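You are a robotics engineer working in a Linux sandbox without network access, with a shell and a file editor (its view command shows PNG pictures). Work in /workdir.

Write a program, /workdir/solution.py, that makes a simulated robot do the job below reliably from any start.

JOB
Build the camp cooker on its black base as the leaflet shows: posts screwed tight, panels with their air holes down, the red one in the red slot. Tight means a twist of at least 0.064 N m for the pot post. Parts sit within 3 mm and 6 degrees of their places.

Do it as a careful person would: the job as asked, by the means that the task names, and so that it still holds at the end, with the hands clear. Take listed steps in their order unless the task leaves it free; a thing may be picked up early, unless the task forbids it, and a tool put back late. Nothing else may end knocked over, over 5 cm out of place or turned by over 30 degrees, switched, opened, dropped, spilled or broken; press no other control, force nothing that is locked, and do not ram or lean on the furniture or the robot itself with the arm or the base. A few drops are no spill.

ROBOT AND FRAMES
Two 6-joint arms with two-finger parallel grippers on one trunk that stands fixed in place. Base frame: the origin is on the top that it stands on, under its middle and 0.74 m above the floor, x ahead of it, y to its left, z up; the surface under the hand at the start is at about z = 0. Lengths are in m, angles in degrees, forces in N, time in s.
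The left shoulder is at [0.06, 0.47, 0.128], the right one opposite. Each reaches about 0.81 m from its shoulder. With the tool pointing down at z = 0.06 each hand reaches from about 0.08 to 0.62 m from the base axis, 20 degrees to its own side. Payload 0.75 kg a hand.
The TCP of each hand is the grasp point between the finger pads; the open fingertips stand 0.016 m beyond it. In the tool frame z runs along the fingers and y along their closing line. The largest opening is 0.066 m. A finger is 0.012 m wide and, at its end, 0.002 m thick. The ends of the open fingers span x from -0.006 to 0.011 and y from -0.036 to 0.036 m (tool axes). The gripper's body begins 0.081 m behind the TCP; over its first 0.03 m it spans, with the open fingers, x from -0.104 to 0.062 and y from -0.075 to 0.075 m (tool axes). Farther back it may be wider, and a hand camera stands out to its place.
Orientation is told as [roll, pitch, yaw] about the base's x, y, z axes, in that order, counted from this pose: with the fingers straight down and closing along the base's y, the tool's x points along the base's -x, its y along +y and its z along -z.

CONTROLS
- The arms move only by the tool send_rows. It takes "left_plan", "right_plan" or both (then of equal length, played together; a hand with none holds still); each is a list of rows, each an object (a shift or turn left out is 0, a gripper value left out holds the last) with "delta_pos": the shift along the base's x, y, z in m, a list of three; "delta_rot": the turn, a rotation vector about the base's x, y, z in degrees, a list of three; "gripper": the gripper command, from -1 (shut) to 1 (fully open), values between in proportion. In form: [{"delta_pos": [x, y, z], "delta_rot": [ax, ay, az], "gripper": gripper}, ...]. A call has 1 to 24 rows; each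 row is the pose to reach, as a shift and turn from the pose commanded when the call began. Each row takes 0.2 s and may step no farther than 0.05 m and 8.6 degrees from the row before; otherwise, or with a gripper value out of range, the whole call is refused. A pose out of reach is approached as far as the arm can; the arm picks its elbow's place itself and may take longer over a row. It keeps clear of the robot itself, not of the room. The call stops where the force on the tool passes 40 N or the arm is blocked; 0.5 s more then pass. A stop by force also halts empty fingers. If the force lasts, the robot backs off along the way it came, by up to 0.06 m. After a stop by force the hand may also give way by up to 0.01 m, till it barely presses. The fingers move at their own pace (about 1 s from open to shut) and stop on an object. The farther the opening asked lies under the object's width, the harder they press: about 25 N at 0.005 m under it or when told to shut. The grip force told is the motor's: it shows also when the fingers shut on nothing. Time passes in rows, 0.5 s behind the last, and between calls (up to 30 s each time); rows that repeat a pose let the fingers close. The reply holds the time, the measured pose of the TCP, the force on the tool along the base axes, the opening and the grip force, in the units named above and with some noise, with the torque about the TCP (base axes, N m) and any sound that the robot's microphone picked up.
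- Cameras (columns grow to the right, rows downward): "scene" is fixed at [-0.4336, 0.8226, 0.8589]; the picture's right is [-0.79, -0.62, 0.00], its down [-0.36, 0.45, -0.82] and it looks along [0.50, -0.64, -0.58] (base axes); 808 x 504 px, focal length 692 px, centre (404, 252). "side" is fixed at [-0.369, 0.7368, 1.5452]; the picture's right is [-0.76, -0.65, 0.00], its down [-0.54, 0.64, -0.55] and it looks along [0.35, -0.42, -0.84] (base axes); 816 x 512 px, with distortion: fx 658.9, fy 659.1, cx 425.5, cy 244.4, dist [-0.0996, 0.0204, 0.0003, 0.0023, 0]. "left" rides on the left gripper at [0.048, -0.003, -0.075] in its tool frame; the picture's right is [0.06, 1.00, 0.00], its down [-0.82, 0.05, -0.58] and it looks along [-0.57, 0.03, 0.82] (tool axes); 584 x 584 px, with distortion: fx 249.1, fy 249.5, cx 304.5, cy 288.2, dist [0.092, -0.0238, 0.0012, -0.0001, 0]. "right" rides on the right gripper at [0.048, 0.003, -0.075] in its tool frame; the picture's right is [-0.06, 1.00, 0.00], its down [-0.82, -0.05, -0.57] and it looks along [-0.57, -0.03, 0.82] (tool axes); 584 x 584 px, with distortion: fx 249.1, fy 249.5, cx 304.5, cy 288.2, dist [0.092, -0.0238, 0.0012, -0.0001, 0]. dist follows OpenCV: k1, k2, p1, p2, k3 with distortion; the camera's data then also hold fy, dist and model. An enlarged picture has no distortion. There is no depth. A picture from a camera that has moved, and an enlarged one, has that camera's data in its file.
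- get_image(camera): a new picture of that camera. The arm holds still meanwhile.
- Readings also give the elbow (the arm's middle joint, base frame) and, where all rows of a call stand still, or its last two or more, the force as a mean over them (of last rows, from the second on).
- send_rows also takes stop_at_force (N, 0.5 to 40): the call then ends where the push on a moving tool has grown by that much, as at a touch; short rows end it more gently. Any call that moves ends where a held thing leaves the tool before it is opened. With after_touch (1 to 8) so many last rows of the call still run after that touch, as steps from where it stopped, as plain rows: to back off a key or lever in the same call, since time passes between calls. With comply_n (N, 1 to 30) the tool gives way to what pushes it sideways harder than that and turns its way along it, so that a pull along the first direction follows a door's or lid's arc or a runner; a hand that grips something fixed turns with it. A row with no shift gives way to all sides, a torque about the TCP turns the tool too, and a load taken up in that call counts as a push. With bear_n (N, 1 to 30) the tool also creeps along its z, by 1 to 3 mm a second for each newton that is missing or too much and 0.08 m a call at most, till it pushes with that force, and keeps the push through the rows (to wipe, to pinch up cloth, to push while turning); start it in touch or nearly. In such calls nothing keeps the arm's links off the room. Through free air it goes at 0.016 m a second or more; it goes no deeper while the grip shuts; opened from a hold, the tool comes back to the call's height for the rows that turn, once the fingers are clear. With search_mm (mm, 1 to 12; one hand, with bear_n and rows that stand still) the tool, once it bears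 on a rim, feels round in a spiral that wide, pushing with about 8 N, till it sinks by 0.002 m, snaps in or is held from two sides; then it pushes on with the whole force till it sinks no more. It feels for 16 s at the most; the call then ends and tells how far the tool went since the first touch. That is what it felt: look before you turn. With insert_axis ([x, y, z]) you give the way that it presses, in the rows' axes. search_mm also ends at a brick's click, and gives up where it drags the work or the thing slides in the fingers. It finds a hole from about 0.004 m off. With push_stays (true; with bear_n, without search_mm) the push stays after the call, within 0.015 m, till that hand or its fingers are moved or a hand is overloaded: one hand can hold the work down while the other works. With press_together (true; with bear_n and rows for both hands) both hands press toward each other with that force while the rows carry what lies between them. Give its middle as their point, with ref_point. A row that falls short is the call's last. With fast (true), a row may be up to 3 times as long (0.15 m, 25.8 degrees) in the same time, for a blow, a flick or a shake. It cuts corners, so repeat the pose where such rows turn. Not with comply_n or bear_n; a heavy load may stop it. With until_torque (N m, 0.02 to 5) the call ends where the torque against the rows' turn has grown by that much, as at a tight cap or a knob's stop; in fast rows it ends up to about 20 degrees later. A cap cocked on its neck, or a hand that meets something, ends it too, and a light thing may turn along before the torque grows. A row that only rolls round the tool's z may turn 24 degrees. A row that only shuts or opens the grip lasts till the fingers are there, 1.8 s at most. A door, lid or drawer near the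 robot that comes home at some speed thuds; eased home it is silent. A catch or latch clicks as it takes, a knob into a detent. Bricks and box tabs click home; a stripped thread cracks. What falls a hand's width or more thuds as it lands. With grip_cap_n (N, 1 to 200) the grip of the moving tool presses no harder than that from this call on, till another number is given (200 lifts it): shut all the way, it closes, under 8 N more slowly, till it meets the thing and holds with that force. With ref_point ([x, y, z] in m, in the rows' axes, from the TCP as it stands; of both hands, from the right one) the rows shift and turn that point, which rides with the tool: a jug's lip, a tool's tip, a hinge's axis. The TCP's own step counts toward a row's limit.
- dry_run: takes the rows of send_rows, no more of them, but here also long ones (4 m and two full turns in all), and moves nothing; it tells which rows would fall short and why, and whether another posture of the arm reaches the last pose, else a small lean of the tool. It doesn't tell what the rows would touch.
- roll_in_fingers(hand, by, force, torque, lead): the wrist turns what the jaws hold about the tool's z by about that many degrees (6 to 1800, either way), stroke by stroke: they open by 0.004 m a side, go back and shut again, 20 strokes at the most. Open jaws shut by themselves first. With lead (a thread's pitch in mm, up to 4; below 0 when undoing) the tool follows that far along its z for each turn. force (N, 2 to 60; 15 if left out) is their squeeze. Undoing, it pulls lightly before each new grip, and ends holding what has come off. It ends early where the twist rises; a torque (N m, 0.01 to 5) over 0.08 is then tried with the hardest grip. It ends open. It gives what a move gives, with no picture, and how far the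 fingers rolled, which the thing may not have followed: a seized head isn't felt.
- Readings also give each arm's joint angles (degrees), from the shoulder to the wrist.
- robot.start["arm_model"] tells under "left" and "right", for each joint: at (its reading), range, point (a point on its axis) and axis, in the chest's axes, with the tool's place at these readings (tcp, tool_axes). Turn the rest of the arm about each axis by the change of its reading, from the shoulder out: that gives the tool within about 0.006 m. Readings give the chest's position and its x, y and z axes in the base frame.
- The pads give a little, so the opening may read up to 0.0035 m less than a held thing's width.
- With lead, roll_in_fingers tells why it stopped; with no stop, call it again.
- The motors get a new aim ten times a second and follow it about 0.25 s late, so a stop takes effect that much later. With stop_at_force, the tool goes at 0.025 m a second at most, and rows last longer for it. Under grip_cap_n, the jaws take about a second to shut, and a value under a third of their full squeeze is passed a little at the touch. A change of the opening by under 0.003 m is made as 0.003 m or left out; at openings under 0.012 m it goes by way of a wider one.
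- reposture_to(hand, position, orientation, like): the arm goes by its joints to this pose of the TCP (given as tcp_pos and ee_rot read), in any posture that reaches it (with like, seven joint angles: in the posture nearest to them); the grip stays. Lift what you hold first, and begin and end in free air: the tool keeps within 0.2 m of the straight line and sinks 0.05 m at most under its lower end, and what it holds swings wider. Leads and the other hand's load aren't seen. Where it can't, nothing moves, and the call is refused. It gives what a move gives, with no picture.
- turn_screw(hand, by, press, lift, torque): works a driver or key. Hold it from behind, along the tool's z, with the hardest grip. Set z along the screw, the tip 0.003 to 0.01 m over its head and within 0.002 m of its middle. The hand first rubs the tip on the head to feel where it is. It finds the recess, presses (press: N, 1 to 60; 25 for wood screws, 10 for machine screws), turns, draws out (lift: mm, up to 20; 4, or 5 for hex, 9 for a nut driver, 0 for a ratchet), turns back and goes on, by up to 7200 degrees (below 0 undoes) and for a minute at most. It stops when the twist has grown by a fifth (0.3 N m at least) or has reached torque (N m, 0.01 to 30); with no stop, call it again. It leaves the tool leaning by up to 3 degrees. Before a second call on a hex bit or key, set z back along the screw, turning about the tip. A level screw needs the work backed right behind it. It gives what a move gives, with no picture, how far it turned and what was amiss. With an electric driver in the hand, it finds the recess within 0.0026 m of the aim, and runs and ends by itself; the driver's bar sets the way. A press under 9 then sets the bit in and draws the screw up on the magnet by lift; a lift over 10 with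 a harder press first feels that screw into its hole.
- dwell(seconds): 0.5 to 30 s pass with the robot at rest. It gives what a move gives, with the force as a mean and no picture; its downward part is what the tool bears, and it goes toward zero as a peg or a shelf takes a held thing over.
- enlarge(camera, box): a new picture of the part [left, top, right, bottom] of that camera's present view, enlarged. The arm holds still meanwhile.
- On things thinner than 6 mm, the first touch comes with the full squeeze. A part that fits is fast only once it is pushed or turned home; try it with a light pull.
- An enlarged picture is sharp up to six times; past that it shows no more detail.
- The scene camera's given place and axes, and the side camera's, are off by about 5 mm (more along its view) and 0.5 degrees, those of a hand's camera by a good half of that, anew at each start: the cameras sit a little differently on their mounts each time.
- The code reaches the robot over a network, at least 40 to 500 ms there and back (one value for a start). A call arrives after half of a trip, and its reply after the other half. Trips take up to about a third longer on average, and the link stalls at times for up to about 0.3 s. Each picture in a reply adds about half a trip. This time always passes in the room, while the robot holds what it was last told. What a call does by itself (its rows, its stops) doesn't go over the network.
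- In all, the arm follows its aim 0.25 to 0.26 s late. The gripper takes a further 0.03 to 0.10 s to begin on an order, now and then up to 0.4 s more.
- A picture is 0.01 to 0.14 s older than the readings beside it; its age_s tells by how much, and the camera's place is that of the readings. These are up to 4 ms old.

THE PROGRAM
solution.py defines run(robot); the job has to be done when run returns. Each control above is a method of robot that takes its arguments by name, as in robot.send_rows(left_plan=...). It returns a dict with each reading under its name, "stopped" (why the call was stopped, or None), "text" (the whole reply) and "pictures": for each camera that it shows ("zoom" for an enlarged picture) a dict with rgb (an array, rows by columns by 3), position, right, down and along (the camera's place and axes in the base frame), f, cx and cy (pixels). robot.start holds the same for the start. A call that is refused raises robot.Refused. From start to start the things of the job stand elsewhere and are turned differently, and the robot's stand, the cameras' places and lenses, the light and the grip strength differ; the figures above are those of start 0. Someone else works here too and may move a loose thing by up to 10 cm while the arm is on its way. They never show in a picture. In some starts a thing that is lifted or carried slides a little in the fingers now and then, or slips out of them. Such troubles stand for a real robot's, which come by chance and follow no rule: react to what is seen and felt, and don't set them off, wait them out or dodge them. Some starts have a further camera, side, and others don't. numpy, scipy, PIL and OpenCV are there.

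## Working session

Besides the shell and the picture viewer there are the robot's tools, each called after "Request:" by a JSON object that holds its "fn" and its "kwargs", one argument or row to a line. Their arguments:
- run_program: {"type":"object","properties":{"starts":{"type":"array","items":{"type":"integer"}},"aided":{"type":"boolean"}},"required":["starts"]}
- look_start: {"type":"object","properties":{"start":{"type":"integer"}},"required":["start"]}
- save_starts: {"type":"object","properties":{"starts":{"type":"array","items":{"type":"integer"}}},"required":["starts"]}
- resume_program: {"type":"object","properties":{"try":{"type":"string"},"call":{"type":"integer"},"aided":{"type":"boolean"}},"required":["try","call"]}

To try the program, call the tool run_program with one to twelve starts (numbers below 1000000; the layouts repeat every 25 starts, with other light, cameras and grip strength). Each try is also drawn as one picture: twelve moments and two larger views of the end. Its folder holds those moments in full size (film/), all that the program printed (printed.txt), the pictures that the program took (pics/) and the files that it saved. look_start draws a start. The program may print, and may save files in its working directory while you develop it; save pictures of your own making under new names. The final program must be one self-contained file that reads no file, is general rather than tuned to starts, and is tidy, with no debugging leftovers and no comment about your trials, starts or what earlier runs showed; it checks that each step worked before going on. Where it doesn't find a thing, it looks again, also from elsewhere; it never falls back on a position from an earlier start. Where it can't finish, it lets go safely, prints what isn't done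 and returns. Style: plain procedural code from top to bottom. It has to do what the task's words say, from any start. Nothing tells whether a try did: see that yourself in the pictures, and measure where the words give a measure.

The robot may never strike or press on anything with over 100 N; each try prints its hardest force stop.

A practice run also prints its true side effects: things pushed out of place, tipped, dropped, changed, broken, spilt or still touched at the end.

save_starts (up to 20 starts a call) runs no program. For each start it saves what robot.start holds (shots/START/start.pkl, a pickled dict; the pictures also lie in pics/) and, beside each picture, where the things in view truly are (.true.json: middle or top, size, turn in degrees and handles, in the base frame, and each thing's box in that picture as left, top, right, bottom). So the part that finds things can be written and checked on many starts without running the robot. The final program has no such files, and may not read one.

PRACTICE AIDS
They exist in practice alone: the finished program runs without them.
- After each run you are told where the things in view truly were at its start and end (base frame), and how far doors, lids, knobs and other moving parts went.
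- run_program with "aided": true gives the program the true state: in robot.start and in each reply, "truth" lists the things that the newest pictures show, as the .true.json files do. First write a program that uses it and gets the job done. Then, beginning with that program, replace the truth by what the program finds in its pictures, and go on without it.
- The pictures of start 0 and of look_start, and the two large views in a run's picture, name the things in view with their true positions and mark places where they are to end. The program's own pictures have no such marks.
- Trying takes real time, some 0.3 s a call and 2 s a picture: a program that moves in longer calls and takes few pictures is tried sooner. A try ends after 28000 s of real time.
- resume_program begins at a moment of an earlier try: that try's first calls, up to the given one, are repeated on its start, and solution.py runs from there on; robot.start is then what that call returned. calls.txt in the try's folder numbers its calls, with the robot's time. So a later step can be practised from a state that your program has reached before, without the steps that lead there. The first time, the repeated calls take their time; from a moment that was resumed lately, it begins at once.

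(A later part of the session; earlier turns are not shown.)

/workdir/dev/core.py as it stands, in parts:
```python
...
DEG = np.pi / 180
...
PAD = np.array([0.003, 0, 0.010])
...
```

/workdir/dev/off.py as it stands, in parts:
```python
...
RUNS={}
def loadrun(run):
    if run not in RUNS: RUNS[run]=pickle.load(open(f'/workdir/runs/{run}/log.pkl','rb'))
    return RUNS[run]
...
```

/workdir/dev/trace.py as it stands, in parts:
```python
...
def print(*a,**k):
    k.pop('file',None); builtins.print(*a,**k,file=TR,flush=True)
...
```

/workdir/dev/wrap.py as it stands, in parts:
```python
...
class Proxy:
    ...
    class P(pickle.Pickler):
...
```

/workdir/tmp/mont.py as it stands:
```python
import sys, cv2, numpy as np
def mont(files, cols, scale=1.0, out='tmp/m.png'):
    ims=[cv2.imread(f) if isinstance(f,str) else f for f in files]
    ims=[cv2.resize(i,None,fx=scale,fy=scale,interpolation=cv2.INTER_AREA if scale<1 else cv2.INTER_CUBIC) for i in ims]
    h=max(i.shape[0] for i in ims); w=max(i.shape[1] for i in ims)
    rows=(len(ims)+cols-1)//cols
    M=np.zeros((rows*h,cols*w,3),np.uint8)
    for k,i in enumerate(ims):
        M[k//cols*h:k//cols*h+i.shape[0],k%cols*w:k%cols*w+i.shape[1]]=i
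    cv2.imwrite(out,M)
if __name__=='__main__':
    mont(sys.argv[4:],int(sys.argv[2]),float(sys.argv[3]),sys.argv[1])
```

View /workdir/tmp/m.png

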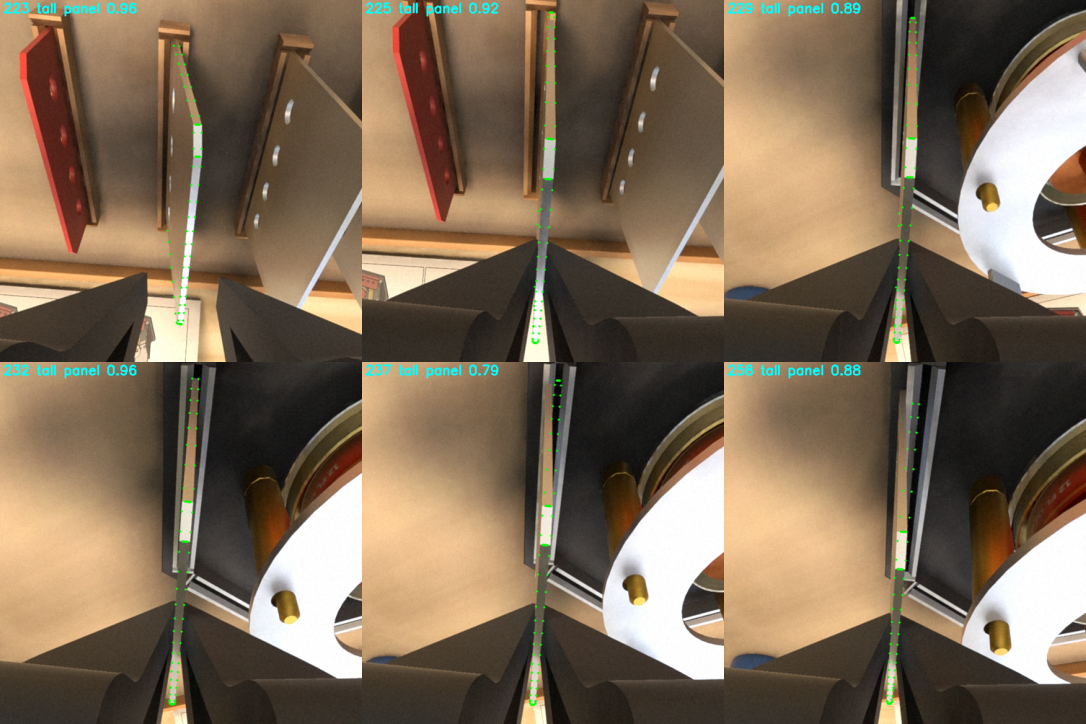

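```bash
cd /workdir; cat > tmp/plane.py <<'E'
import sys,glob,os; sys.path.insert(0,'/workdir/dev')
from off import *
A=[]
for p in sorted(glob.glob('/workdir/runs/03[479]*/log.pkl')):
    run=p.split('/')[-2]; d=loadrun(run); rows={}
    for f in d['fits']:
        if f['thing'].endswith('panel') and len(f['views'])==1 and f['views'][0]['opening']<0.004 and f['prior'] is None:
            v=f['views'][0]; P=inv(v['tool'])@f['pose']; n=P[:3,1]*np.sign(P[1,1])
            y=((P[:3,3]-PAD)@n); foot=P[1,3]
            rows.setdefault(v['hand'],[]).append((y*1e3,n[2]/DEG,n[0]/DEG,foot*1e3,f['share'],f['thing'][0]=='t'))
    for h,r in rows.items():
        r=np.array(r); A.append(r); t=r[r[:,5]>0]
        if h=='left': print(run,h,len(t),'med',np.median(t[:,:5],0),'sd',t[:,:4].std(0),'max|foot|',abs(t[:,3]).max().round(1))
    RUNS.clear()
A=np.concatenate(A)
for k in (1,0): print(k,np.percentile(A[A[:,5]==k][:,:4],[0.5,5,50,95,99.5],axis=0))
E
python3 tmp/plane.py
```

```text
034_start139 left 15 med [-0.15  0.02  0.06 -0.21  0.99] sd [0.02 0.15 0.05 0.18] max|foot| 0.7
034_start140 left 3 med [ 0.03  0.06  0.06 -0.06  0.96] sd [0.05 0.12 0.07 0.11] max|foot| 0.2
034_start141 left 6 med [-0.04 -0.   -0.04 -0.15  0.79] sd [0.15 0.08 0.03 0.15] max|foot| 0.4
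034_start142 left 15 med [ 0.05  0.03 -0.03  0.05  0.98] sd [0.02 0.06 0.05 0.08] max|foot| 0.3
034_start143 left 19 med [ 0.08  0.08  0.   -0.02  0.96] sd [0.07 0.31 0.09 0.45] max|foot| 1.5
034_start144 left 15 med [-0.12 -0.02  0.09 -0.15  0.99] sd [0.02 0.11 0.08 0.18] max|foot| 0.6
034_start146 left 15 med [-0.09  0.03  0.   -0.08  0.94] sd [0.02 0.14 0.05 0.2 ] max|foot| 0.6
034_start147 left 19 med [ 0.06 -0.05  0.06  0.1   0.93] sd [0.02 0.17 0.06 0.23] max|foot| 0.9
034_start148 left 17 med [-0.05  0.02  0.07 -0.07  0.98] sd [0.02 0.15 0.07 0.2 ] max|foot| 0.8
034_start149 left 17 med [-0.04  0.04  0.03 -0.09  0.95] sd [0.05 0.14 0.05 0.17] max|foot| 0.6
034_start152 left 17 med [ 0.01 -0.06  0.04  0.1   0.93] sd [0.05 0.2  0.11 0.29] max|foot| 1.0
034_start158 left 15 med [-0.05 -0.02  0.1  -0.04  0.9 ] sd [0.04 0.33 0.08 0.34] max|foot| 0.8
037_start200 left 15 med [ 0.09 -0.03  0.02  0.11  0.97] sd [0.01 0.1  0.03 0.13] max|foot| 0.3
037_start201 left 15 med [1.09 0.25 0.35 0.6  0.94] sd [0.42 0.15 0.46 0.33] max|foot| 0.9
037_start203 left 17 med [ 0.04 -0.03  0.06  0.05  0.93] sd [0.02 0.13 0.04 0.15] max|foot| 0.5
037_start204 left 15 med [-0.02 -0.02  0.11 -0.05  0.9 ] sd [0.05 0.13 0.11 0.18] max|foot| 0.5
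037_start205 left 201 med [0.1  0.09 0.03 0.01 0.94] sd [0.09 0.48 0.27 0.67] max|foot| 2.1
037_start206 left 15 med [-0.03  0.01  0.05 -0.07  0.97] sd [0.02 0.06 0.03 0.08] max|foot| 0.3
037_start209 left 15 med [-0.04  0.01  0.06 -0.06  0.97] sd [0.03 0.27 0.08 0.35] max|foot| 1.1
037_start213 left 15 med [-0.    0.04  0.09 -0.08  0.93] sd [0.05 0.21 0.07 0.29] max|foot| 0.9
037_start216 left 17 med [-0.12  0.04 -0.02 -0.17  0.92] sd [0.02 0.26 0.07 0.35] max|foot| 1.1
037_start224 left 17 med [-0.01  0.1  -0.07 -0.12  0.98] sd [0.06 0.15 0.07 0.23] max|foot| 0.8
039_start201 left 15 med [-0.01 -0.01  0.04  0.01  0.99] sd [0.07 0.29 0.14 0.27] max|foot| 0.7
039_start202 left 19 med [-0.02 -0.03  0.09  0.03  0.96] sd [0.1  0.58 0.43 0.99] max|foot| 2.9
039_start205 left 11 med [ 0.37 -2.36 -0.73  3.77  0.82] sd [0.22 1.18 0.48 1.89] max|foot| 5.7
039_start207 left 15 med [-0.03 -0.03  0.03  0.01  0.97] sd [0.03 0.24 0.07 0.31] max|foot| 0.9
039_start208 left 17 med [ 0.06  0.04 -0.02 -0.01  0.92] sd [0.02 0.24 0.06 0.32] max|foot| 0.8
039_start210 left 15 med [-0.05  0.06 -0.06 -0.12  0.91] sd [0.04 0.2  0.05 0.29] max|foot| 1.0
039_start211 left 15 med [-0.06 -0.01  0.08 -0.08  0.95] sd [0.02 0.17 0.06 0.21] max|foot| 0.5
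039_start212 left 15 med [ 0.06 -0.03  0.02  0.11  0.89] sd [0.04 0.1  0.09 0.13] max|foot| 0.3
039_start214 left 15 med [0.08 0.02 0.04 0.05 0.95] sd [0.06 0.24 0.04 0.29] max|foot| 0.8
039_start215 left 17 med [ 0.   -0.04  0.06  0.    0.98] sd [0.02 0.14 0.06 0.2 ] max|foot| 0.6
039_start217 left 15 med [ 0.18 -0.06  0.04  0.24  0.91] sd [0.05 0.16 0.05 0.23] max|foot| 1.0
039_start220 left 15 med [-0.04  0.04 -0.02 -0.05  0.97] sd [0.03 0.12 0.03 0.18] max|foot| 0.4
1 [[-0.38 -2.38 -0.92 -1.88]
 [-0.14 -0.52 -0.18 -0.8 ]
 [ 0.03  0.02  0.03 -0.02]
 [ 0.19  0.63  0.37  0.65]
 [ 1.13  1.3   0.99  3.81]]
0 [[-0.21 -0.25 -0.11 -0.34]
 [-0.13 -0.14 -0.1  -0.27]
 [-0.02  0.05  0.03 -0.06]
 [ 0.18  0.35  0.3   0.3 ]
 [ 1.15  0.5   0.47  0.99]]
```

```bash
cd /workdir && wc -l src/*.py && cat dev/build.sh && cat src/60_move.py
```

```text
   34 src/00_head.py
   81 src/10_geom.py
  226 src/20_arm.py
  323 src/30_see.py
  158 src/40_cal.py
  178 src/50_plan.py
  145 src/55_find.py
  310 src/60_move.py
  203 src/70_job.py
   49 src/parts.py
 1707 total
#!/bin/bash
# usage: build.sh [experiment [checkpoint]]  -> solution.py
cd /workdir
python3 - "$@" <<'Q'
import sys,glob,os,base64,zlib
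parts=sorted(glob.glob('src/[0-9]*.py'))
t=''.join(open(f).read() for f in parts)
t=t.replace('#PARTS\n',open('src/parts.py').read())
open('dev/core.py','w').write(t)
if len(sys.argv)>1:
    t+='\nCK=%r\n'%(base64.b64encode(zlib.compress(open(sys.argv[2],'rb').read())).decode() if len(sys.argv)>2 else None)
    t+=open('dev/wrap.py').read()+open('dev/trace.py').read()+open(sys.argv[1]).read()
open('solution.py','w').write(t.rstrip()+'\n')
Q
python3 -c "import ast;ast.parse(open('/workdir/solution.py').read())"
# ---------------------------------------------------------------- taking and putting


def sight_base(arm):
    """Notes where the base is now; it slides a little when it is worked on."""
    view = look(arm, base_outline(), margin=4)
    for span, tries, share, count in ((spread(4, 4, 0.5, 0, 0, 3), 800, 0.55, 25), (spread(40, 40, 0.5, 0, 0, 15), 15000, 0.75, 60)):
        guess = search_pose([view], BASE, cell.base, span, 2, tries)
        fit = fit_pose([view], BASE, guess, spread(2, 2, 1, 0.3, 0.3, 1), reaches=(5, 3, 2, 2))
        if fit.share > share and fit.count > count:
            cell.base = shift(*fit.pose[:3, 3]) @ spin(bearing(fit.pose[:3, 0]))
            return


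def sight_standing(arm, thing, pose, off, views, least=0.55):
    """Adds a close view of a part that should stand within so many millimetres of the pose. Gives its pose, or None."""
    views.append(look(arm, apply(pose, thing.points), margin=25))
    pivot, doubt, prior = shift(z=thing.top), loose_doubt(thing), None
    if thing.turns != 2:
        yaw = {1: 18 + off, 3: 4 + 2 * off}.get(thing.turns, 0)
        span = spread(off + 4, off + 4, 3 * len(views), 2 + off / 2, 2 + off / 2, yaw)
    elif len(views) > 1:
        span = spread(off + 3, off + 8, 7, 8, 10, 2 + off)
    else:
        pivot, span = shift(z=0.005), spread(3 + 1.5 * off, 1.5 * off, 0, 8, 0, 1 + off)
        doubt, prior = span + spread(0.3, 0.15), pose
    fits = []
    while len(fits) < 3 and all(fit.share < 0.8 for fit in fits):
        guess = search_pose(views, thing, pose, span, (2, 3, 1.5)[len(fits)], 6000, pivot)
        fits.append(fit_pose(views, thing, guess, doubt, (6, 4, 3, 2), prior, pivot))
    best = max(fits, key=lambda fit: fit.share)
    return best.pose if best.share > (least if prior is None else max(least, 0.66)) else None


def step_aside(arm, target):
    """Moves the camera to see the target from another side."""
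    ahead, now = bearing(target - arm.shoulder), bearing(-true_tool(arm)[:3, 0])
    heading = ahead - np.copysign(60 * DEG, wrap(now - ahead))
    carry(arm, aloft(arm, within_reach(arm, viewpoint(target, heading, 0.16, 10 * DEG), target)))


def check_grip(arm, thing):
    if cell.reading[arm.hand + "_finger_force"] < 3:
        take_reading(cell.robot.dwell(seconds=1.5))
    if not max(0.4 * MM, thing.width - 0.005) < arm.opening < thing.width + 0.003:
        raise Lost("the %s is not in the fingers" % thing.name)


def sight_held(arm, part):
    """Notes how the part sits in the fingers, where it may have slid. Tells whether it showed."""
    thing = part.thing
    check_grip(arm, thing)
    view = look(arm, apply(pose_of(part), thing.points))
    pose, pivot = view.tool @ part.pose, inv(part.pose) @ shift(*PAD)
    play = spread(1, 0.4, 1, 0.3, 2, 0.5) if thing.turns == 2 else spread(1.5, 1, 1.5, 3, 3, 2)
    best = fit_pose([view], thing, pose, play, (5, 4, 3, 2), pivot=pivot)
    margin, good = (0.025, 0.96) if thing.turns == 2 else (0.08, 0.85)
    for k, scales in enumerate(([3, 2, 3, 1, 2, 1], [5, 2, 9, 2, 8, 2], [9, 2, 16, 4, 10, 2])):
        if best.share < good - 0.05 * k:
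            guess = search_pose([view], thing, pose, play * scales, 1.5, 5000 * 2 ** k, pivot)
            fit = fit_pose([view], thing, guess, play * scales, (4, 3, 2), pose, pivot)
            best = fit if fit.share > max(0.65 + 0.05 * k, best.share + margin) else best
    if best.share > 0.5:
        part.pose = inv(view.tool) @ best.pose
    return best.share > 0.5


def clear_of(thing, grip):
    """How far above the grip the fingertips are clear of the part."""
    return max(0.03, thing.height + 0.014 - apply(grip, [0, 0, TIP])[2])


def hover(plan, thing, pose):
    """Brings the open hand over a part at this pose."""
    take_turn(plan.arm)
    set_opening(plan.arm, thing.clear)
    carry(plan.arm, shift(z=clear_of(thing, plan.grip)) @ pose @ plan.grip)


def grasp(plan, part):
    """Sights the part from close by, gets the fingers round it and shuts them. A leaning panel is met half way."""
    arm, thing, pose = plan.arm, part.thing, plan.start
    lift = shift(z=clear_of(thing, plan.grip))
    hover(plan, thing, pose)
    for _ in range(3):
        pose = sight_standing(arm, thing, pose, 4, [])
        if pose is None:
            raise Lost("the %s is not where it was" % thing.name)
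        part.pose, part.carrier = pose, None
        if thing.turns == 2:
            pose = righted(pose @ shift(z=0.55 * thing.top)) @ shift(z=-0.55 * thing.top)
        goal = pose @ plan.grip
        if norm(gap(true_tool(arm), goal)[:2]) < 0.005:
            break
        carry(arm, lift @ goal)
    blocked = not creep(arm, goal, learn=0.5) or (gap(goal, true_tool(arm))[2] > 0.0035 and arm.force[2] > 10)
    if not blocked:
        settle(arm, goal)
    if blocked or norm(apply(inv(true_tool(arm)) @ goal, PAD) - PAD) > 0.005:
        creep(arm, lift @ goal)
        raise Trouble("the fingers did not get round the %s" % thing.name)
    set_opening(arm, 0, grip_cap_n=thing.squeeze)
    part.plan, plan.start, plan.gripped = plan, part.pose, true_tool(arm)
    x, _, z = apply(inv(plan.gripped) @ goal, PAD) - PAD
    part.pose, part.carrier = shift(x, 0, z) @ inv(plan.grip), arm.hand
    check_grip(arm, thing)


def take(plan, part):
    """Grips the part and lifts it clear."""
    grasp(plan, part)
    creep(plan.arm, shift(z=0.03) @ plan.gripped, pace=0.008)
    sight_held(plan.arm, part)


def off_seat(thing, pose, seat):
    """How far beside and above its seat a part is: a panel by its foot, a round part by its rim."""
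    mark = [0, 0, 0.005 if thing.turns == 2 else thing.top]
    offset = apply(pose, mark) - apply(seat, mark)
    return norm(offset[:2]), offset[2]


def put(plan, part):
    """Sets the held part into its seat. Where it lands on a rim it is lifted and tried again, a little to one side."""
    arm, thing = plan.arm, part.thing

    def goal(z, aside=(0, 0)):
        return shift(*aside, z) @ cell.base @ plan.seat @ inv(part.pose)
    height, blocked = thing.entry + 0.005, 0
    carry(arm, goal(thing.entry + 0.016))
    for attempt in range(10):
        sight_base(arm)
        if not (sight_held(arm, part) or sight_held(arm, part)):
            raise Trouble("the %s does not show in the fingers" % thing.name)
        aside = 0.0007 * max(0, blocked - 1) ** 0.5 * spin(2.4 * blocked)[:2, 0]
        creep(arm, goal(height, aside), learn=0.6)
        settle(arm, goal(height, aside), part.pose[:3, 3], 1.3 * MM, 2)
        if thing.entry > 0.01 and height > thing.entry:
            creep(arm, goal(thing.entry - 0.007, aside), learn=0)
        if off_seat(thing, pose_of(part), cell.base @ plan.seat)[1] < thing.entry - 0.002 or thing.entry < 0.01:
            creep(arm, goal(-0.002, aside), learn=0)
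            short = off_seat(thing, pose_of(part), cell.base @ plan.seat)[1]
            if 1.2 * MM < short < 0.5 * thing.entry:
                creep(arm, goal(-0.002 - short, aside), learn=0)
        sight_held(arm, part)
        beside, above = off_seat(thing, pose_of(part), cell.base @ plan.seat)
        if above > max(0.0034, 0.3 * thing.entry):
            blocked, height = blocked + 1, thing.entry + 0.005
        elif beside > thing.slack + 0.1 * MM * attempt:
            height = 0.005
        else:
            return
        creep(arm, goal(height + 0.003, aside), learn=0.6)
    raise Trouble("the %s did not go into its seat" % thing.name)


def release(plan, part):
    """Takes the push off, opens the fingers and draws them away."""
    arm, thing = plan.arm, part.thing
    creep(arm, shift(z=0.001) @ true_tool(arm), learn=0)
    here = true_tool(arm)
    part.pose, part.carrier = inv(cell.base) @ pose_of(part), "base"
    set_opening(arm, min(WIDEST, thing.width + 0.012))
    creep(arm, shift(z=clear_of(thing, plan.grip)) @ here, pace=0.008)


def slide(plan, part):
    """Slides a part back into its seat without lifting it."""
    grasp(plan, part)
    goal = cell.base @ plan.seat @ inv(part.pose)
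    creep(plan.arm, goal, learn=0.5)
    settle(plan.arm, goal, part.pose[:3, 3], 0.8 * MM)
    release(plan, part)


def sits_well(part, seat):
    """Whether the part is in its seat; a panel may still lean there."""
    thing = part.thing
    beside, above = off_seat(thing, part.pose, seat)
    turned = abs(wrap(bearing(part.pose[:3, 0]) - bearing(seat[:3, 0]), 2 * np.pi / thing.turns)) * (thing.turns < 6)
    upright = tilt_of(part.pose) < (8 if thing.turns == 2 else 5) * DEG
    return beside < min(thing.leeway + 0.2 * MM * part.tries, 2.7 * MM) and abs(above) < 2.3 * MM and turned < 3.5 * DEG and upright


def is_seated(arm, part, seat):
    """Sights the part on the base and tells whether it sits as it should; in doubt it looks from a second side too."""
    thing, views, top = part.thing, [], shift(z=part.thing.top)
    expected = seat if thing.turns == 2 else righted(inv(cell.base) @ pose_of(part) @ top) @ inv(top)
    for off in (0, 6):
        if views:
            step_aside(arm, apply(cell.base @ expected, [0, 0, thing.top]))
        sight_base(arm)
        pose = sight_standing(arm, thing, cell.base @ expected, off, views)
        if pose is not None:
            part.pose, part.carrier = inv(cell.base) @ pose, "base"
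            if sits_well(part, seat):
                return True
    if pose is None:
        raise Lost("the %s does not show in its seat" % thing.name)
    return False


def stands_firm(part, seat, within):
    """Whether a panel is upright in its slot; a tall one only stays so if it also sits there corner to corner."""
    lean = apply(inv(seat) @ part.pose, [0, 0, part.thing.top])[1]
    askew = abs(wrap(bearing(part.pose[:3, 0]) - bearing(seat[:3, 0]), np.pi))
    return abs(lean) < within and (askew > 0.3 * DEG or part.thing is RED_PANEL)


def wedge(part, seat):
    """Stands a panel upright: it is loose in its slot, so its top is pinched a little askew and let go till it stays."""
    thing = part.thing
    plan = plan_wedge(part, seat)
    arm, top = plan.arm, [0, 0, thing.top]
    take_turn(arm)
    set_opening(arm, thing.clear)
    astride = shift(*(apply(part.pose, top) - apply(seat, top)) / 2) @ plan.seat @ plan.grip
    carry(arm, shift(z=0.025) @ cell.base @ astride)
    sight_base(arm)
    creep(arm, cell.base @ astride, learn=0.5)
    against = np.zeros(3)
    for attempt in range(14):
        settle(arm, cell.base @ shift(*against) @ plan.seat @ plan.grip, PAD, 0.9 * MM, 4)
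        set_opening(arm, 0, grip_cap_n=thing.squeeze)
        set_opening(arm, thing.clear)
        sight_base(arm)
        pose = sight_standing(arm, thing, cell.base @ seat, 0, [])
        if pose is None:
            break
        part.pose = inv(cell.base) @ pose
        if stands_firm(part, seat, min(1.4 + 0.2 * attempt, 2.8) * MM):
            break
        against = np.clip(against + 0.5 * MM * unit(apply(seat, top) - apply(part.pose, top)) * [1, 1, 0], -3 * MM, 3 * MM)
    creep(arm, shift(z=0.03) @ true_tool(arm), pace=0.008)
    return arm


def stand_panel(part, seat):
    """Sees to it that a panel in its slot stands upright. Tells whether it does."""
    for _ in range(3):
        if not stands_firm(part, seat, 2.8 * MM) and not is_seated(wedge(part, seat), part, seat):
            return False
    return stands_firm(part, seat, 2.8 * MM)


# ---------------------------------------------------------------- screwing

STROKE = 310 * DEG


def screwing_grip(arm, part, roll):
    """The hand upright on the post, its wrist rolled so far clockwise from the middle."""
    spot = np.r_[apply(cell.base, part.seat[:3, 3])[:2], cell.base[2, 3] + PLATE + 0.058]
    joints = posture(arm, hand_pose(spot, bearing(spot - arm.shoulder)) @ shift(*-PAD), elbow=16)
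    if joints is None:
        raise Trouble("the %s hand cannot reach the post" % arm.hand)
    return hand_pose(spot, bearing(spot - arm.shoulder)) @ spin(roll - joints[5] * arm.clockwise) @ shift(*-PAD)


def roll_to(arm, part, roll, step=22 * DEG, **options):
    """Rolls the hand round the post. Tells whether it got there."""
    first, path = arm.joints[5] * arm.clockwise, [arm.joints]
    for angle in np.linspace(first, roll, int(abs(roll - first) / step) + 2)[1:]:
        path.append(solve_joints(arm, screwing_grip(arm, part, angle), path[-1]))
    return send_path(arm, path[1:], 0.5 * ("until_torque" not in options), fast=step > 8 * DEG, **options)


def grip_post(arm, part, roll):
    """Opens, rolls back and takes the post anew in the middle of the pads."""
    set_opening(arm, 0.03)
    roll_to(arm, part, roll)
    sight_base(arm)
    settle(arm, screwing_grip(arm, part, roll), PAD, 1.5 * MM, 2)
    set_opening(arm, 0, grip_cap_n=POST.squeeze)
    check_grip(arm, POST)


def over_post(arm, part, roll):
    grip = screwing_grip(arm, part, roll)
    return within_reach(arm, shift(z=0.048) @ grip, apply(shift(z=0.048) @ grip, PAD), elbow=24)


def screw(part):
    """Screws a post that stands on its stud down, stroke by stroke, till the fingers slip on it."""
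    spot = pose_of(part)[:3, 3]
    arm = min(cell.arms, key=lambda arm: norm(arm.shoulder + arm.unknowns[:3] - spot))
    take_turn(arm)
    set_opening(arm, 0.03)
    carry(arm, over_post(arm, part, 0))
    if not (is_seated(arm, part, part.seat) or sits_well(part, shift(z=-THREAD) @ part.seat)):
        raise Trouble("the post does not stand on its stud")
    carry(arm, over_post(arm, part, 0))
    creep(arm, screwing_grip(arm, part, 0))
    tight = False
    for _ in range(12):
        grip_post(arm, part, -STROKE / 2)
        if roll_to(arm, part, STROKE / 2, until_torque=0.08):
            continue
        grip_post(arm, part, -25 * DEG)
        roll_to(arm, part, 25 * DEG, 5 * DEG, until_torque=0.25)
        tight = cell.reading[arm.hand + "_moment"][2] > 0.09 and arm.opening > POST.width - 0.0015
        if tight:
            break
    set_opening(arm, 0.03)
    creep(arm, over_post(arm, part, arm.joints[5] * arm.clockwise), pace=0.008)
    part.pose = shift(z=-THREAD) @ part.seat
    if not (tight and is_seated(arm, part, shift(z=-THREAD) @ part.seat)):
        raise Trouble("the post did not get tight")
```

```bash
cd /workdir && cat src/70_job.py
```

```text
# ---------------------------------------------------------------- the job

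THREAD = 0.004
KIT = [RING, POT, LID, STOVE, PAN, COVER] + [POST] * 3 + [TALL_PANEL] * 5 + [RED_PANEL]
HOSTS = {"stove": "pan", "cover": "stove", "lid": "pot"}


def stud(angle):
    return spin(angle * DEG) @ shift(STUD_RADIUS, 0, PLATE + THREAD)


def slot(angle):
    return spin(angle * DEG) @ shift(SLOT_RADIUS, 0, PLATE) @ spin(90 * DEG)


def start_up(robot):
    cell.robot, cell.base, cell.anchored, cell.views, cell.snags = robot, None, False, [], []
    cell.parts = [SimpleNamespace(thing=thing, pose=None, carrier=None, seat=None, plan=None, tries=0) for thing in KIT]
    cell.left, cell.right = cell.arms = [new_arm(robot.start, hand) for hand in ("left", "right")]
    take_reading(robot.start)
    for arm in cell.arms:
        arm.lens = make_view(arm, robot.start["pictures"][arm.hand])


def prepare(hand):
    """Calibrates an arm on the base and has it look its half of the mat over."""
    arm = getattr(cell, hand)
    take_turn(arm)
    calibrate_arm(arm)
    cell.views += survey(arm)


def find_parts():
    for thing in {thing.name: thing for thing in KIT}.values():
        find(cell.views, thing)


def relay_plan(part, seat):
    """Where no one arm can do the move: the best first leg to an empty slot, from which the other arm can go on."""
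    before, options = (part.pose, part.carrier), []
    for stopover in [slot(angle) for angle in range(0, 360, 60)] if part.thing.turns == 2 else []:
        if all(other.seat is None or norm((other.seat - stopover)[:3, 3]) > 0.01 for other in cell.parts):
            first = plan_move(part, stopover)
            part.pose, part.carrier = stopover, "base"
            second = first and plan_move(part, seat)
            part.pose, part.carrier = before
            options += [(first.cost + second.cost, first)] if second else []
    if not options:
        raise Trouble("no hand can bring the %s to its seat" % part.thing.name)
    return min(options, key=lambda option: option[0])[1]


def let_go(arm):
    """Frees a hand after a mishap; what is still in its fingers is first stood back where it was taken."""
    for part in cell.parts:
        if part.carrier == arm.hand and arm.opening > 0.4 * MM:
            if norm(gap(true_tool(arm), part.plan.gripped)[:3]) > 0.01:
                carry(arm, shift(z=0.03) @ part.plan.gripped)
                settle(arm, shift(z=0.03) @ part.plan.gripped)
            creep(arm, part.plan.gripped, learn=0)
            part.pose, part.carrier = part.plan.start, None
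        elif part.carrier == arm.hand:
            part.pose, part.carrier = pose_of(part), None
    set_opening(arm, min(WIDEST, arm.opening + 0.016))
    carry(arm, aloft(arm, true_tool(arm)))


def recover(plan, part):
    """Lets go and finds the part again: at its seat, where it was taken, or wherever else it has got to."""
    arm, thing = plan.arm, part.thing
    let_go(arm)
    last = pose_of(part)
    place = min(cell.base @ plan.seat, plan.start, key=lambda place: norm((last - place)[:2, 3]))
    part.pose, part.carrier, views, pose = place, None, [], None
    for _ in range(2 if norm((last - place)[:2, 3]) < 0.025 else 0):
        step_aside(arm, apply(place, [0, 0, thing.top]))
        pose = sight_standing(arm, thing, place, 8, views, 0.7)
    if pose is None:
        return look_for(part, last)
    part.pose = pose
    if floor_under(pose[:3, 3]) > MAT:
        sight_base(arm)
        part.pose, part.carrier = inv(cell.base) @ pose, "base"


def aim_at(part, seat, host):
    """Where a part is let go: on a host it follows the host's real place most of the way; the red panel starts aslant."""
    if host is not None:
        return shift(*0.7 * apply(inv(cell.base) @ pose_of(host), [0, 0, host.thing.top])[:2]) @ seat
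    if part.thing is RED_PANEL:
        return seat @ shift(z=0.008) @ frame(turn([6 * DEG, 0, 0])) @ shift(z=-0.004)
    return seat


def seat_part(part, seat):
    """Brings a part to its seat (base frame). Where it does not go in, the part that is to take it is looked at too."""
    thing = part.thing
    host = next((other for other in cell.parts if other.thing.name == HOSTS.get(thing.name)), None)
    if part.pose is None:
        look_for(part)
    for part.tries in range(7):
        direct = plan_move(part, aim_at(part, seat, host))
        plan = direct or relay_plan(part, aim_at(part, seat, host))
        try:
            take(plan, part)
            put(plan, part)
            release(plan, part)
            is_seated(plan.arm, part, seat if direct else plan.seat)
        except Trouble as trouble:
            print(trouble)
            cell.snags.append(plan.start @ plan.grip)
            recover(plan, part)
            if host is not None and part.carrier is None and not isinstance(trouble, Lost):
                inspect(host)
        if part.carrier == "base" and sits_well(part, seat) and (thing.turns != 2 or stand_panel(part, seat)):
            part.seat, cell.snags = seat, []
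            return
    raise Trouble("the %s would not stay in its seat" % thing.name)


def fit_part(thing, seat):
    """Seats a loose part of this kind: one that has been gripped before, or else the nearest."""
    loose = [part for part in cell.parts if part.thing is thing and part.seat is None]
    seat_part(min(loose, key=lambda part: (part.plan is None, np.inf if part.pose is None
                                           else norm(gap(pose_of(part), cell.base)[:2]))), seat)


def inspect(part):
    """Looks at a fitted part again and puts it right if it has shifted. Tells whether it needed no touch."""
    part.thing, part.tries = POT_BY_HANDLE if part.thing is POT else part.thing, 9
    thing, seat, seated = part.thing, part.seat, False
    if part.pose is None:
        seat_part(part, seat)
    plan = plan_wedge(part, seat) if thing.turns == 2 else plan_move(part, seat)
    if plan is None:
        raise Trouble("no hand can reach the %s" % thing.name)
    hover(plan, thing, cell.base @ plan.seat)
    try:
        seated = is_seated(plan.arm, part, seat)
    except Lost:
        recover(plan, part)
    if seated and (thing.turns != 2 or stands_firm(part, seat, 2.8 * MM)):
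        return True
    if thing is POT_BY_HANDLE and part.carrier == "base":
        plan.start = pose_of(part)
        slide(plan, part)
    elif not (seated and stand_panel(part, seat)):
        seat_part(part, seat)
    return False


def check_work(*names):
    """Inspects the parts of these kinds in turn, till a whole round needs no touch."""
    parts, untouched = [part for name in names for part in cell.parts if part.thing.name == name], 0
    for part in parts * 8:
        untouched = untouched + 1 if inspect(part) else 0
        if untouched == len(parts):
            return
    raise Trouble("the parts do not stay in their seats")


def screw_post(angle):
    screw(next(part for part in cell.parts if part.seat is not None and np.allclose(part.seat, stud(angle))))


STEPS = [("calibrating the %s arm" % hand, prepare, hand) for hand in ("right", "left")] + [("finding the parts", find_parts)]
STEPS += [("post at %d degrees" % angle, fit_part, POST, stud(angle)) for angle in (-120, 0, 120)]
STEPS += [("tightening the post at %d degrees" % angle, screw_post, angle) for angle in (-120, 0, 120)]
STEPS += [("pan", fit_part, PAN, shift(z=PLATE)),
          ("stove", fit_part, STOVE, shift(z=PLATE + 0.0024)),
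          ("cover", fit_part, COVER, shift(z=PLATE + 0.0424)),
          ("ring", fit_part, RING, shift(z=PLATE + 0.07))]
STEPS += [("tall panel at %d degrees" % angle, fit_part, TALL_PANEL, slot(angle)) for angle in (-60, -120, 0, 60, 120)]
STEPS += [("red panel", fit_part, RED_PANEL, slot(180)),
          ("standing the panels upright", check_work, "tall panel", "red panel"),
          ("pot", fit_part, POT, shift(z=PLATE + 0.074) @ spin(90 * DEG)),
          ("lid", fit_part, LID, shift(z=PLATE + 0.1368)),
          ("the last check", check_work, "pot", "lid", "tall panel", "red panel")]


def attempt(name, action, *arguments):
    """Runs one step and tells whether it worked."""
    try:
        action(*arguments)
    except (Trouble, cell.robot.Refused) as trouble:
        print("%s: %s" % (name, trouble))
        return False
    return True


def run(robot):
    start_up(robot)
    steps, failures = list(STEPS), 0
    while steps and failures < 4:
        if attempt(*steps[0]):
            steps.pop(0)
            continue
        failures += 1
        for arm in cell.arms:
            attempt("letting go", let_go, arm)
    for arm in cell.arms:
        attempt("drawing the hand back", park, arm)
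    print("Not done: %s." % ", ".join(step[0] for step in steps) if steps else "The cooker is built.")
```

```bash
cd /workdir && cat src/00_head.py src/10_geom.py src/20_arm.py
```

```text
"""Builds the camp cooker with two soft arms, guided by the hand cameras."""
import itertools
from types import SimpleNamespace

import cv2
import numpy as np
from numpy.linalg import inv, norm
from scipy.spatial import ConvexHull
from scipy.spatial.transform import Rotation

MM = 0.001
DEG = np.pi / 180
FINGERS_DOWN = np.diag([-1.0, 1.0, -1.0])
JOINTS = [0, 1, 3, 4, 5, 6]
WIDEST = 0.066
TIP = 0.0166
PAD = np.array([0.003, 0, 0.010])
CAMERA = np.array([0.048, 0, -0.075])
BODY = np.array(list(itertools.product(np.linspace(-0.104, 0.08, 8), np.linspace(-0.075, 0.075, 6), (-0.081, -0.14))))
MAT = 0.009
TRUNK = 0.05

cell = SimpleNamespace()
dice = np.random.default_rng(0)


class Trouble(Exception):
    """A step did not work."""


class Lost(Trouble):
    """A part is not where it was: somebody has moved it, or it has slipped out of the fingers."""


# ---------------------------------------------------------------- geometry


def turn(vector):
    """Rotation matrix of a rotation vector."""
    return cv2.Rodrigues(np.array(vector, float))[0]


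def frame(rotation=None, origin=(0, 0, 0)):
    pose = np.eye(4)
    pose[:3, 3] = origin
    if rotation is not None:
        pose[:3, :3] = rotation
    return pose


def shift(x=0.0, y=0.0, z=0.0):
    return frame(origin=(x, y, z))


def spin(angle):
    """A turn about z."""
    return frame(turn([0, 0, angle]))


def twist(six):
    return frame(turn(six[3:]), six[:3])


def untwist(pose):
    return np.r_[pose[:3, 3], Rotation.from_matrix(pose[:3, :3]).as_rotvec()]


def gap(pose, goal):
    """Shift and turn, about the world's axes, that lead from pose to goal."""
    return np.r_[goal[:3, 3] - pose[:3, 3], Rotation.from_matrix(goal[:3, :3] @ pose[:3, :3].T).as_rotvec()]


def apply(pose, points):
    return np.asarray(points) @ pose[:3, :3].T + pose[:3, 3]


def unit(vector):
    return vector / (norm(vector, axis=-1, keepdims=True) + 1e-12)


def wrap(angle, period=2 * np.pi):
    return (angle + period / 2) % period - period / 2


def bearing(vector):
    return np.arctan2(vector[1], vector[0])


def tilt_of(pose):
    return np.arccos(np.clip(pose[2, 2], -1, 1))


def spread(*values):
    """Six standard deviations from millimetres and degrees, given as (shift, turn) or all six."""
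    values = np.repeat(values, 6 // len(values))
    return values * [MM, MM, MM, DEG, DEG, DEG]


def righted(pose, axis=(0, 0, 1)):
    """The pose turned the shortest way, about its origin, so that its z lies along the axis."""
    cross = np.cross(pose[:3, 2], axis)
    angle = np.arctan2(norm(cross), pose[:3, 2] @ axis)
    return frame(turn(unit(cross) * angle) @ pose[:3, :3], pose[:3, 3])


def hand_pose(point, heading, lean=0.0, bank=0.0):
    """Fingers down, the camera looking toward the heading; lean swings the fingertips that way."""
    return frame(turn([0, 0, heading]) @ turn([0, -lean, 0]) @ turn([bank, 0, 0]) @ FINGERS_DOWN, point)


def jacobian(function, x):
    value = function(x)
    return value, np.array([(function(x + 1e-5 * e) - value) / 1e-5 for e in np.eye(len(x))]).T


# ---------------------------------------------------------------- the arms

# Unknowns of an arm: its stand (6), joint zeros (6), sag under weight (6), camera mount (6).
UNKNOWN_SPREAD = np.r_[spread(4, 4, 4, 0.8, 0.8, 1.0), np.array([1.5, 1, 1, 3, 3, 4]) * DEG,
                       np.array([0.001, 0.15, 0.25, 0.8, 0.8, 0.001]) * DEG, spread(3, 0.25)]
# How far a motor's aim has to lead its joint before the joint moves.
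STICTION = np.array([0.25, 0.62, 0.3, 0.05, 0.03, 0.2]) * DEG
# How far a joint hangs behind its motor's aim for each newton metre of weight.
DROOP = np.array([0, 0.18, 0.13, 0.8, 0.8, 0]) * DEG


def reported_tool(reading, hand):
    rotation = Rotation.from_euler("xyz", reading[hand + "_ee_rot"], degrees=True).as_matrix()
    return frame(rotation @ FINGERS_DOWN, reading[hand + "_tcp_pos"])


def reported_camera(picture):
    axes = Rotation.from_matrix(np.c_[picture["right"], picture["down"], picture["along"]])
    return frame(axes.as_matrix(), picture["position"])


def new_arm(start, hand):
    model = start["arm_model"][hand]
    chest = np.array(start["chest position"])
    tool_axes = Rotation.from_matrix(np.array(model["tool_axes"]).T).as_matrix()
    arm = SimpleNamespace(
        hand=hand, zero=np.radians(model["at"])[JOINTS], limits=np.radians(model["range"])[JOINTS],
        points=np.array(model["point"])[JOINTS] + chest, axes=unit(np.array(model["axis"])[JOINTS]),
        tool_at_zero=frame(tool_axes, model["tcp"] + chest), unknowns=np.zeros(24), sightings=[],
        doubt=UNKNOWN_SPREAD.copy(), squares=0.05 * np.eye(6), products=np.zeros((6, 2)), mount_seen=None,
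        mount=inv(reported_tool(start, hand)) @ reported_camera(start["pictures"][hand]))
    arm.shoulder, arm.clockwise = arm.points[1], np.sign(arm.axes[5] @ tool_axes[:, 2])
    arm.joints, arm.lead, arm.bias = arm.zero.copy(), np.zeros(6), np.zeros(6)
    level = frame(FINGERS_DOWN, chain(arm, aim_for(arm, arm.joints))[0][:3, 3])
    arm.aim = solve_joints(arm, level, arm.joints, nominal=True)
    return arm


def chain(arm, joints):
    """Nominal tool pose, with every joint's axis and a point on it."""
    pose, axes, points = np.eye(4), [], []
    for axis, point, angle in zip(arm.axes, arm.points, joints - arm.zero):
        axes.append(pose[:3, :3] @ axis)
        points.append(apply(pose, point))
        rotation = turn(axis * angle)
        pose = pose @ frame(rotation, point - rotation @ point)
    return pose @ arm.tool_at_zero, np.array(axes), np.array(points)


def motion_matrix(arm, joints, point=None):
    """Shift of a point riding on the tool, and the tool's turn, per turn of each joint."""
    pose, axes, points = chain(arm, joints)
    return np.r_[np.cross(axes, (pose[:3, 3] if point is None else point) - points).T, axes.T]


def weight_torques(arm, joints):
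    pose, axes, points = chain(arm, joints)
    links = [(1, 8.0, (points[1] + points[2]) / 2), (2, 7.0, (points[2] + points[4]) / 2),
             (5, 9.0, apply(pose, [0, 0, -0.12]))]
    torques = np.zeros(6)
    for last, weight, centre in links:
        lever = centre - points
        torques[:last + 1] += (weight * (axes[:, 1] * lever[:, 0] - axes[:, 0] * lever[:, 1]))[:last + 1]
    return torques


def true_tool(arm, joints=None, unknowns=None, torques=None):
    """Where the tool really is at these motor angles."""
    joints = arm.joints if joints is None else joints
    unknowns = arm.unknowns if unknowns is None else unknowns
    torques = weight_torques(arm, joints) if torques is None else torques
    stand = shift(*arm.shoulder) @ twist(unknowns[:6]) @ shift(*-arm.shoulder)
    return stand @ chain(arm, joints + unknowns[6:12] + unknowns[12:18] * torques)[0]


def true_mount(arm, unknowns=None):
    return twist((arm.unknowns if unknowns is None else unknowns)[18:]) @ arm.mount


def solve_joints(arm, goal, joints, nominal=False):
    """Motor angles that bring the tool to the goal, or None."""
    joints = np.array(joints, float)
    for _ in range(30):
        error = gap(chain(arm, joints)[0] if nominal else true_tool(arm, joints), goal)
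        if np.abs(error).max() < 1e-5:
            return joints
        step = np.linalg.solve(motion_matrix(arm, joints), error)
        joints += step * min(1.0, 0.4 / np.abs(step).max())
    return None


def shoulder_room(arm, tool):
    """How far the gripper's body is from the arm's own shoulder and its pedestal."""
    offsets = apply(tool, BODY) - arm.shoulder
    return np.hypot(norm(offsets[:, :2], axis=1), np.maximum(offsets[:, 2], 0)).min()


def has_room(arm, joints, elbow):
    """Whether the joints are clear of their stops, the elbow bent by so many degrees and not swung far out, and the hand free."""
    low, high = arm.limits.T + np.array([[5, 45, elbow - 2, 5, 4, 6], [-5, -4, -15 - elbow / 2, -5, -4, -6]]) * DEG
    if joints is None or np.any(joints < low) or np.any(joints > high):
        return False
    tool, _, points = chain(arm, joints)
    return abs(points[2, 1]) < abs(arm.shoulder[1]) + 0.115 and shoulder_room(arm, tool) > 0.055 + elbow * MM


def posture(arm, goal, elbow=19):
    """Motor angles for the goal, or None."""
    outward = bearing(goal[:3, 3] - goal[:3, 2] * 0.2 - arm.shoulder)
    guess = np.array([0, 20, 65, 0, 95, 0]) * DEG
    guess[0] = arm.zero[0] + arm.axes[0, 2] * wrap(outward - bearing(arm.points[4] - arm.shoulder))
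    pose, axes, _ = chain(arm, guess)
    guess[5] = wrap(gap(pose, righted(goal, pose[:3, 2]))[3:] @ axes[5])
    joints = solve_joints(arm, goal, guess)
    if joints is not None:
        joints[5] = wrap(joints[5])
    return joints if has_room(arm, joints, elbow) else None


def take_reading(reading):
    """Notes a reply; the joints are taken from their own readings and the tool's pose together."""
    cell.reading = reading
    for arm in cell.arms:
        rough = np.radians(reading[arm.hand + "_joint angles"])[JOINTS]
        weights = 1 / spread(0.07, 0.04)
        error = gap(chain(arm, rough)[0], reported_tool(reading, arm.hand))
        slopes = np.r_[weights[:, None] * motion_matrix(arm, rough), np.eye(6) / (0.06 * DEG)]
        arm.joints = rough + np.linalg.lstsq(slopes, np.r_[weights * error, np.zeros(6)], rcond=None)[0]
        arm.opening = reading[arm.hand + "_gripper_width"]
        arm.force = np.array(reading[arm.hand + "_contact_force"])


def aim_for(arm, joints):
    """What the motors have to be told for the joints to rest at these angles."""
    return joints - DROOP * weight_torques(arm, joints) + arm.lead + arm.bias


def send_path(arm, path, learn=1.0, **options):
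    """Takes the joints along the path, leading each motor by its friction. Tells whether all rows ran."""
    aims, previous = [], arm.joints
    for joints in path:
        arm.lead = np.clip(arm.lead + STICTION * (joints - previous) / (0.04 * DEG), -STICTION, STICTION)
        aims.append(aim_for(arm, joints))
        previous = joints
    for first in range(0, len(aims), 24):
        origin, batch = chain(arm, arm.aim)[0], aims[first:first + 24]
        steps = [gap(origin, chain(arm, aim)[0]) for aim in batch]
        rows = [{"delta_pos": s[:3].tolist(), "delta_rot": np.degrees(s[3:]).tolist()} for s in steps]
        reading = cell.robot.send_rows(**{arm.hand + "_plan": rows}, **options)
        take_reading(reading)
        arm.aim = batch[-1]
        if reading["stopped"]:
            resume_aim(arm, reading)
            return False
    arm.bias = arm.bias + learn * (path[-1] - arm.joints)
    return True


def resume_aim(arm, reading):
    """Works out where a stopped call has left the motors' aim."""
    if "measured" in reading["stopped"]:
        arm.lead, arm.bias = STICTION * [0, 1, -1, 0, 0, 0], np.zeros(6)
    arm.aim = aim_for(arm, arm.joints)
    if "left the tool" in reading["stopped"]:
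        raise Lost("a part slipped out of the %s hand" % arm.hand)


def straight_path(arm, start, goal, pace):
    """Motor angles along as straight a line of the tool as the arm allows, eased at both ends."""
    poses = [chain(arm, start + (goal - start) * t)[0] for t in np.linspace(0, 1, 5)]
    length, swing = sum(norm(gap(a, b).reshape(2, 3), axis=1) for a, b in zip(poses, poses[1:]))
    count = int(1.6 * max(length / pace, swing / (7 * DEG))) + 2
    shares = 0.5 - 0.5 * np.cos(np.pi * np.arange(1, count + 1) / count)
    curved = start + (goal - start) * shares[:, None]
    for straightness in (1, 0.6, 0.3):
        path = []
        for t, joints in zip(shares, curved):
            pose = chain(arm, joints)[0]
            pose[:3, 3] += straightness * (poses[0][:3, 3] * (1 - t) + poses[-1][:3, 3] * t - pose[:3, 3])
            path.append(solve_joints(arm, pose, joints, nominal=True))
        if all(has_room(arm, joints, 16) for joints in path):
            return path
    return list(curved)


def travel(arm, *goals, pace=0.04):
    """Moves through the poses in free air, to within some millimetres."""
    path = [arm.joints]
    for goal in goals:
        joints = posture(arm, goal)
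        if joints is None:
            raise Trouble("the %s hand cannot reach %s" % (arm.hand, goal[:3, 3].round(3)))
        path += straight_path(arm, path[-1], joints, pace)
    if not send_path(arm, path[1:]):
        raise Trouble("the %s hand was stopped on its way" % arm.hand)


def settle(arm, goal, point=PAD, within=1.2 * MM, tries=3):
    """Nudges the tool onto the goal in free air; a point riding on it counts most. The wrist does the finest part."""
    weights = np.array([1, 1, 0.5, 0.06, 0.06, 0.04])
    for _ in range(tries):
        error = gap(true_tool(arm) @ shift(*point), goal @ shift(*point))
        if not within < norm(weights * error) < 0.015:
            break
        motion = motion_matrix(arm, arm.joints, apply(chain(arm, arm.joints)[0], point))
        step = np.linalg.solve(motion, error)
        free = np.abs(step) > np.array([0.08, 0.12, 0.12, 0, 0, 0]) * DEG
        step[~free] = 0
        step[free] = np.linalg.lstsq(weights[:, None] * motion[:, free], weights * error, rcond=None)[0]
        send_path(arm, [arm.joints + step * share for share in (0.6, 1)], np.array([1, 1, 1, 0.6, 0.5, 0.8]) * free)


def creep(arm, goal, learn=1.0, pace=0.005, **options):
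    """A slow, straight move near things. Tells whether it ran to its end."""
    joints = solve_joints(arm, goal, arm.joints)
    if not has_room(arm, joints, 14):
        raise Trouble("the %s hand cannot reach %s" % (arm.hand, goal[:3, 3].round(3)))
    return send_path(arm, straight_path(arm, arm.joints, joints, pace), learn, **options)


def set_opening(arm, width, **options):
    """Opens or shuts the fingers and waits for them."""
    row = {"gripper": float(np.clip(2 * width / WIDEST - 1, -1, 1))}
    take_reading(cell.robot.send_rows(**{arm.hand + "_plan": [row, row, row]}, **options))
```

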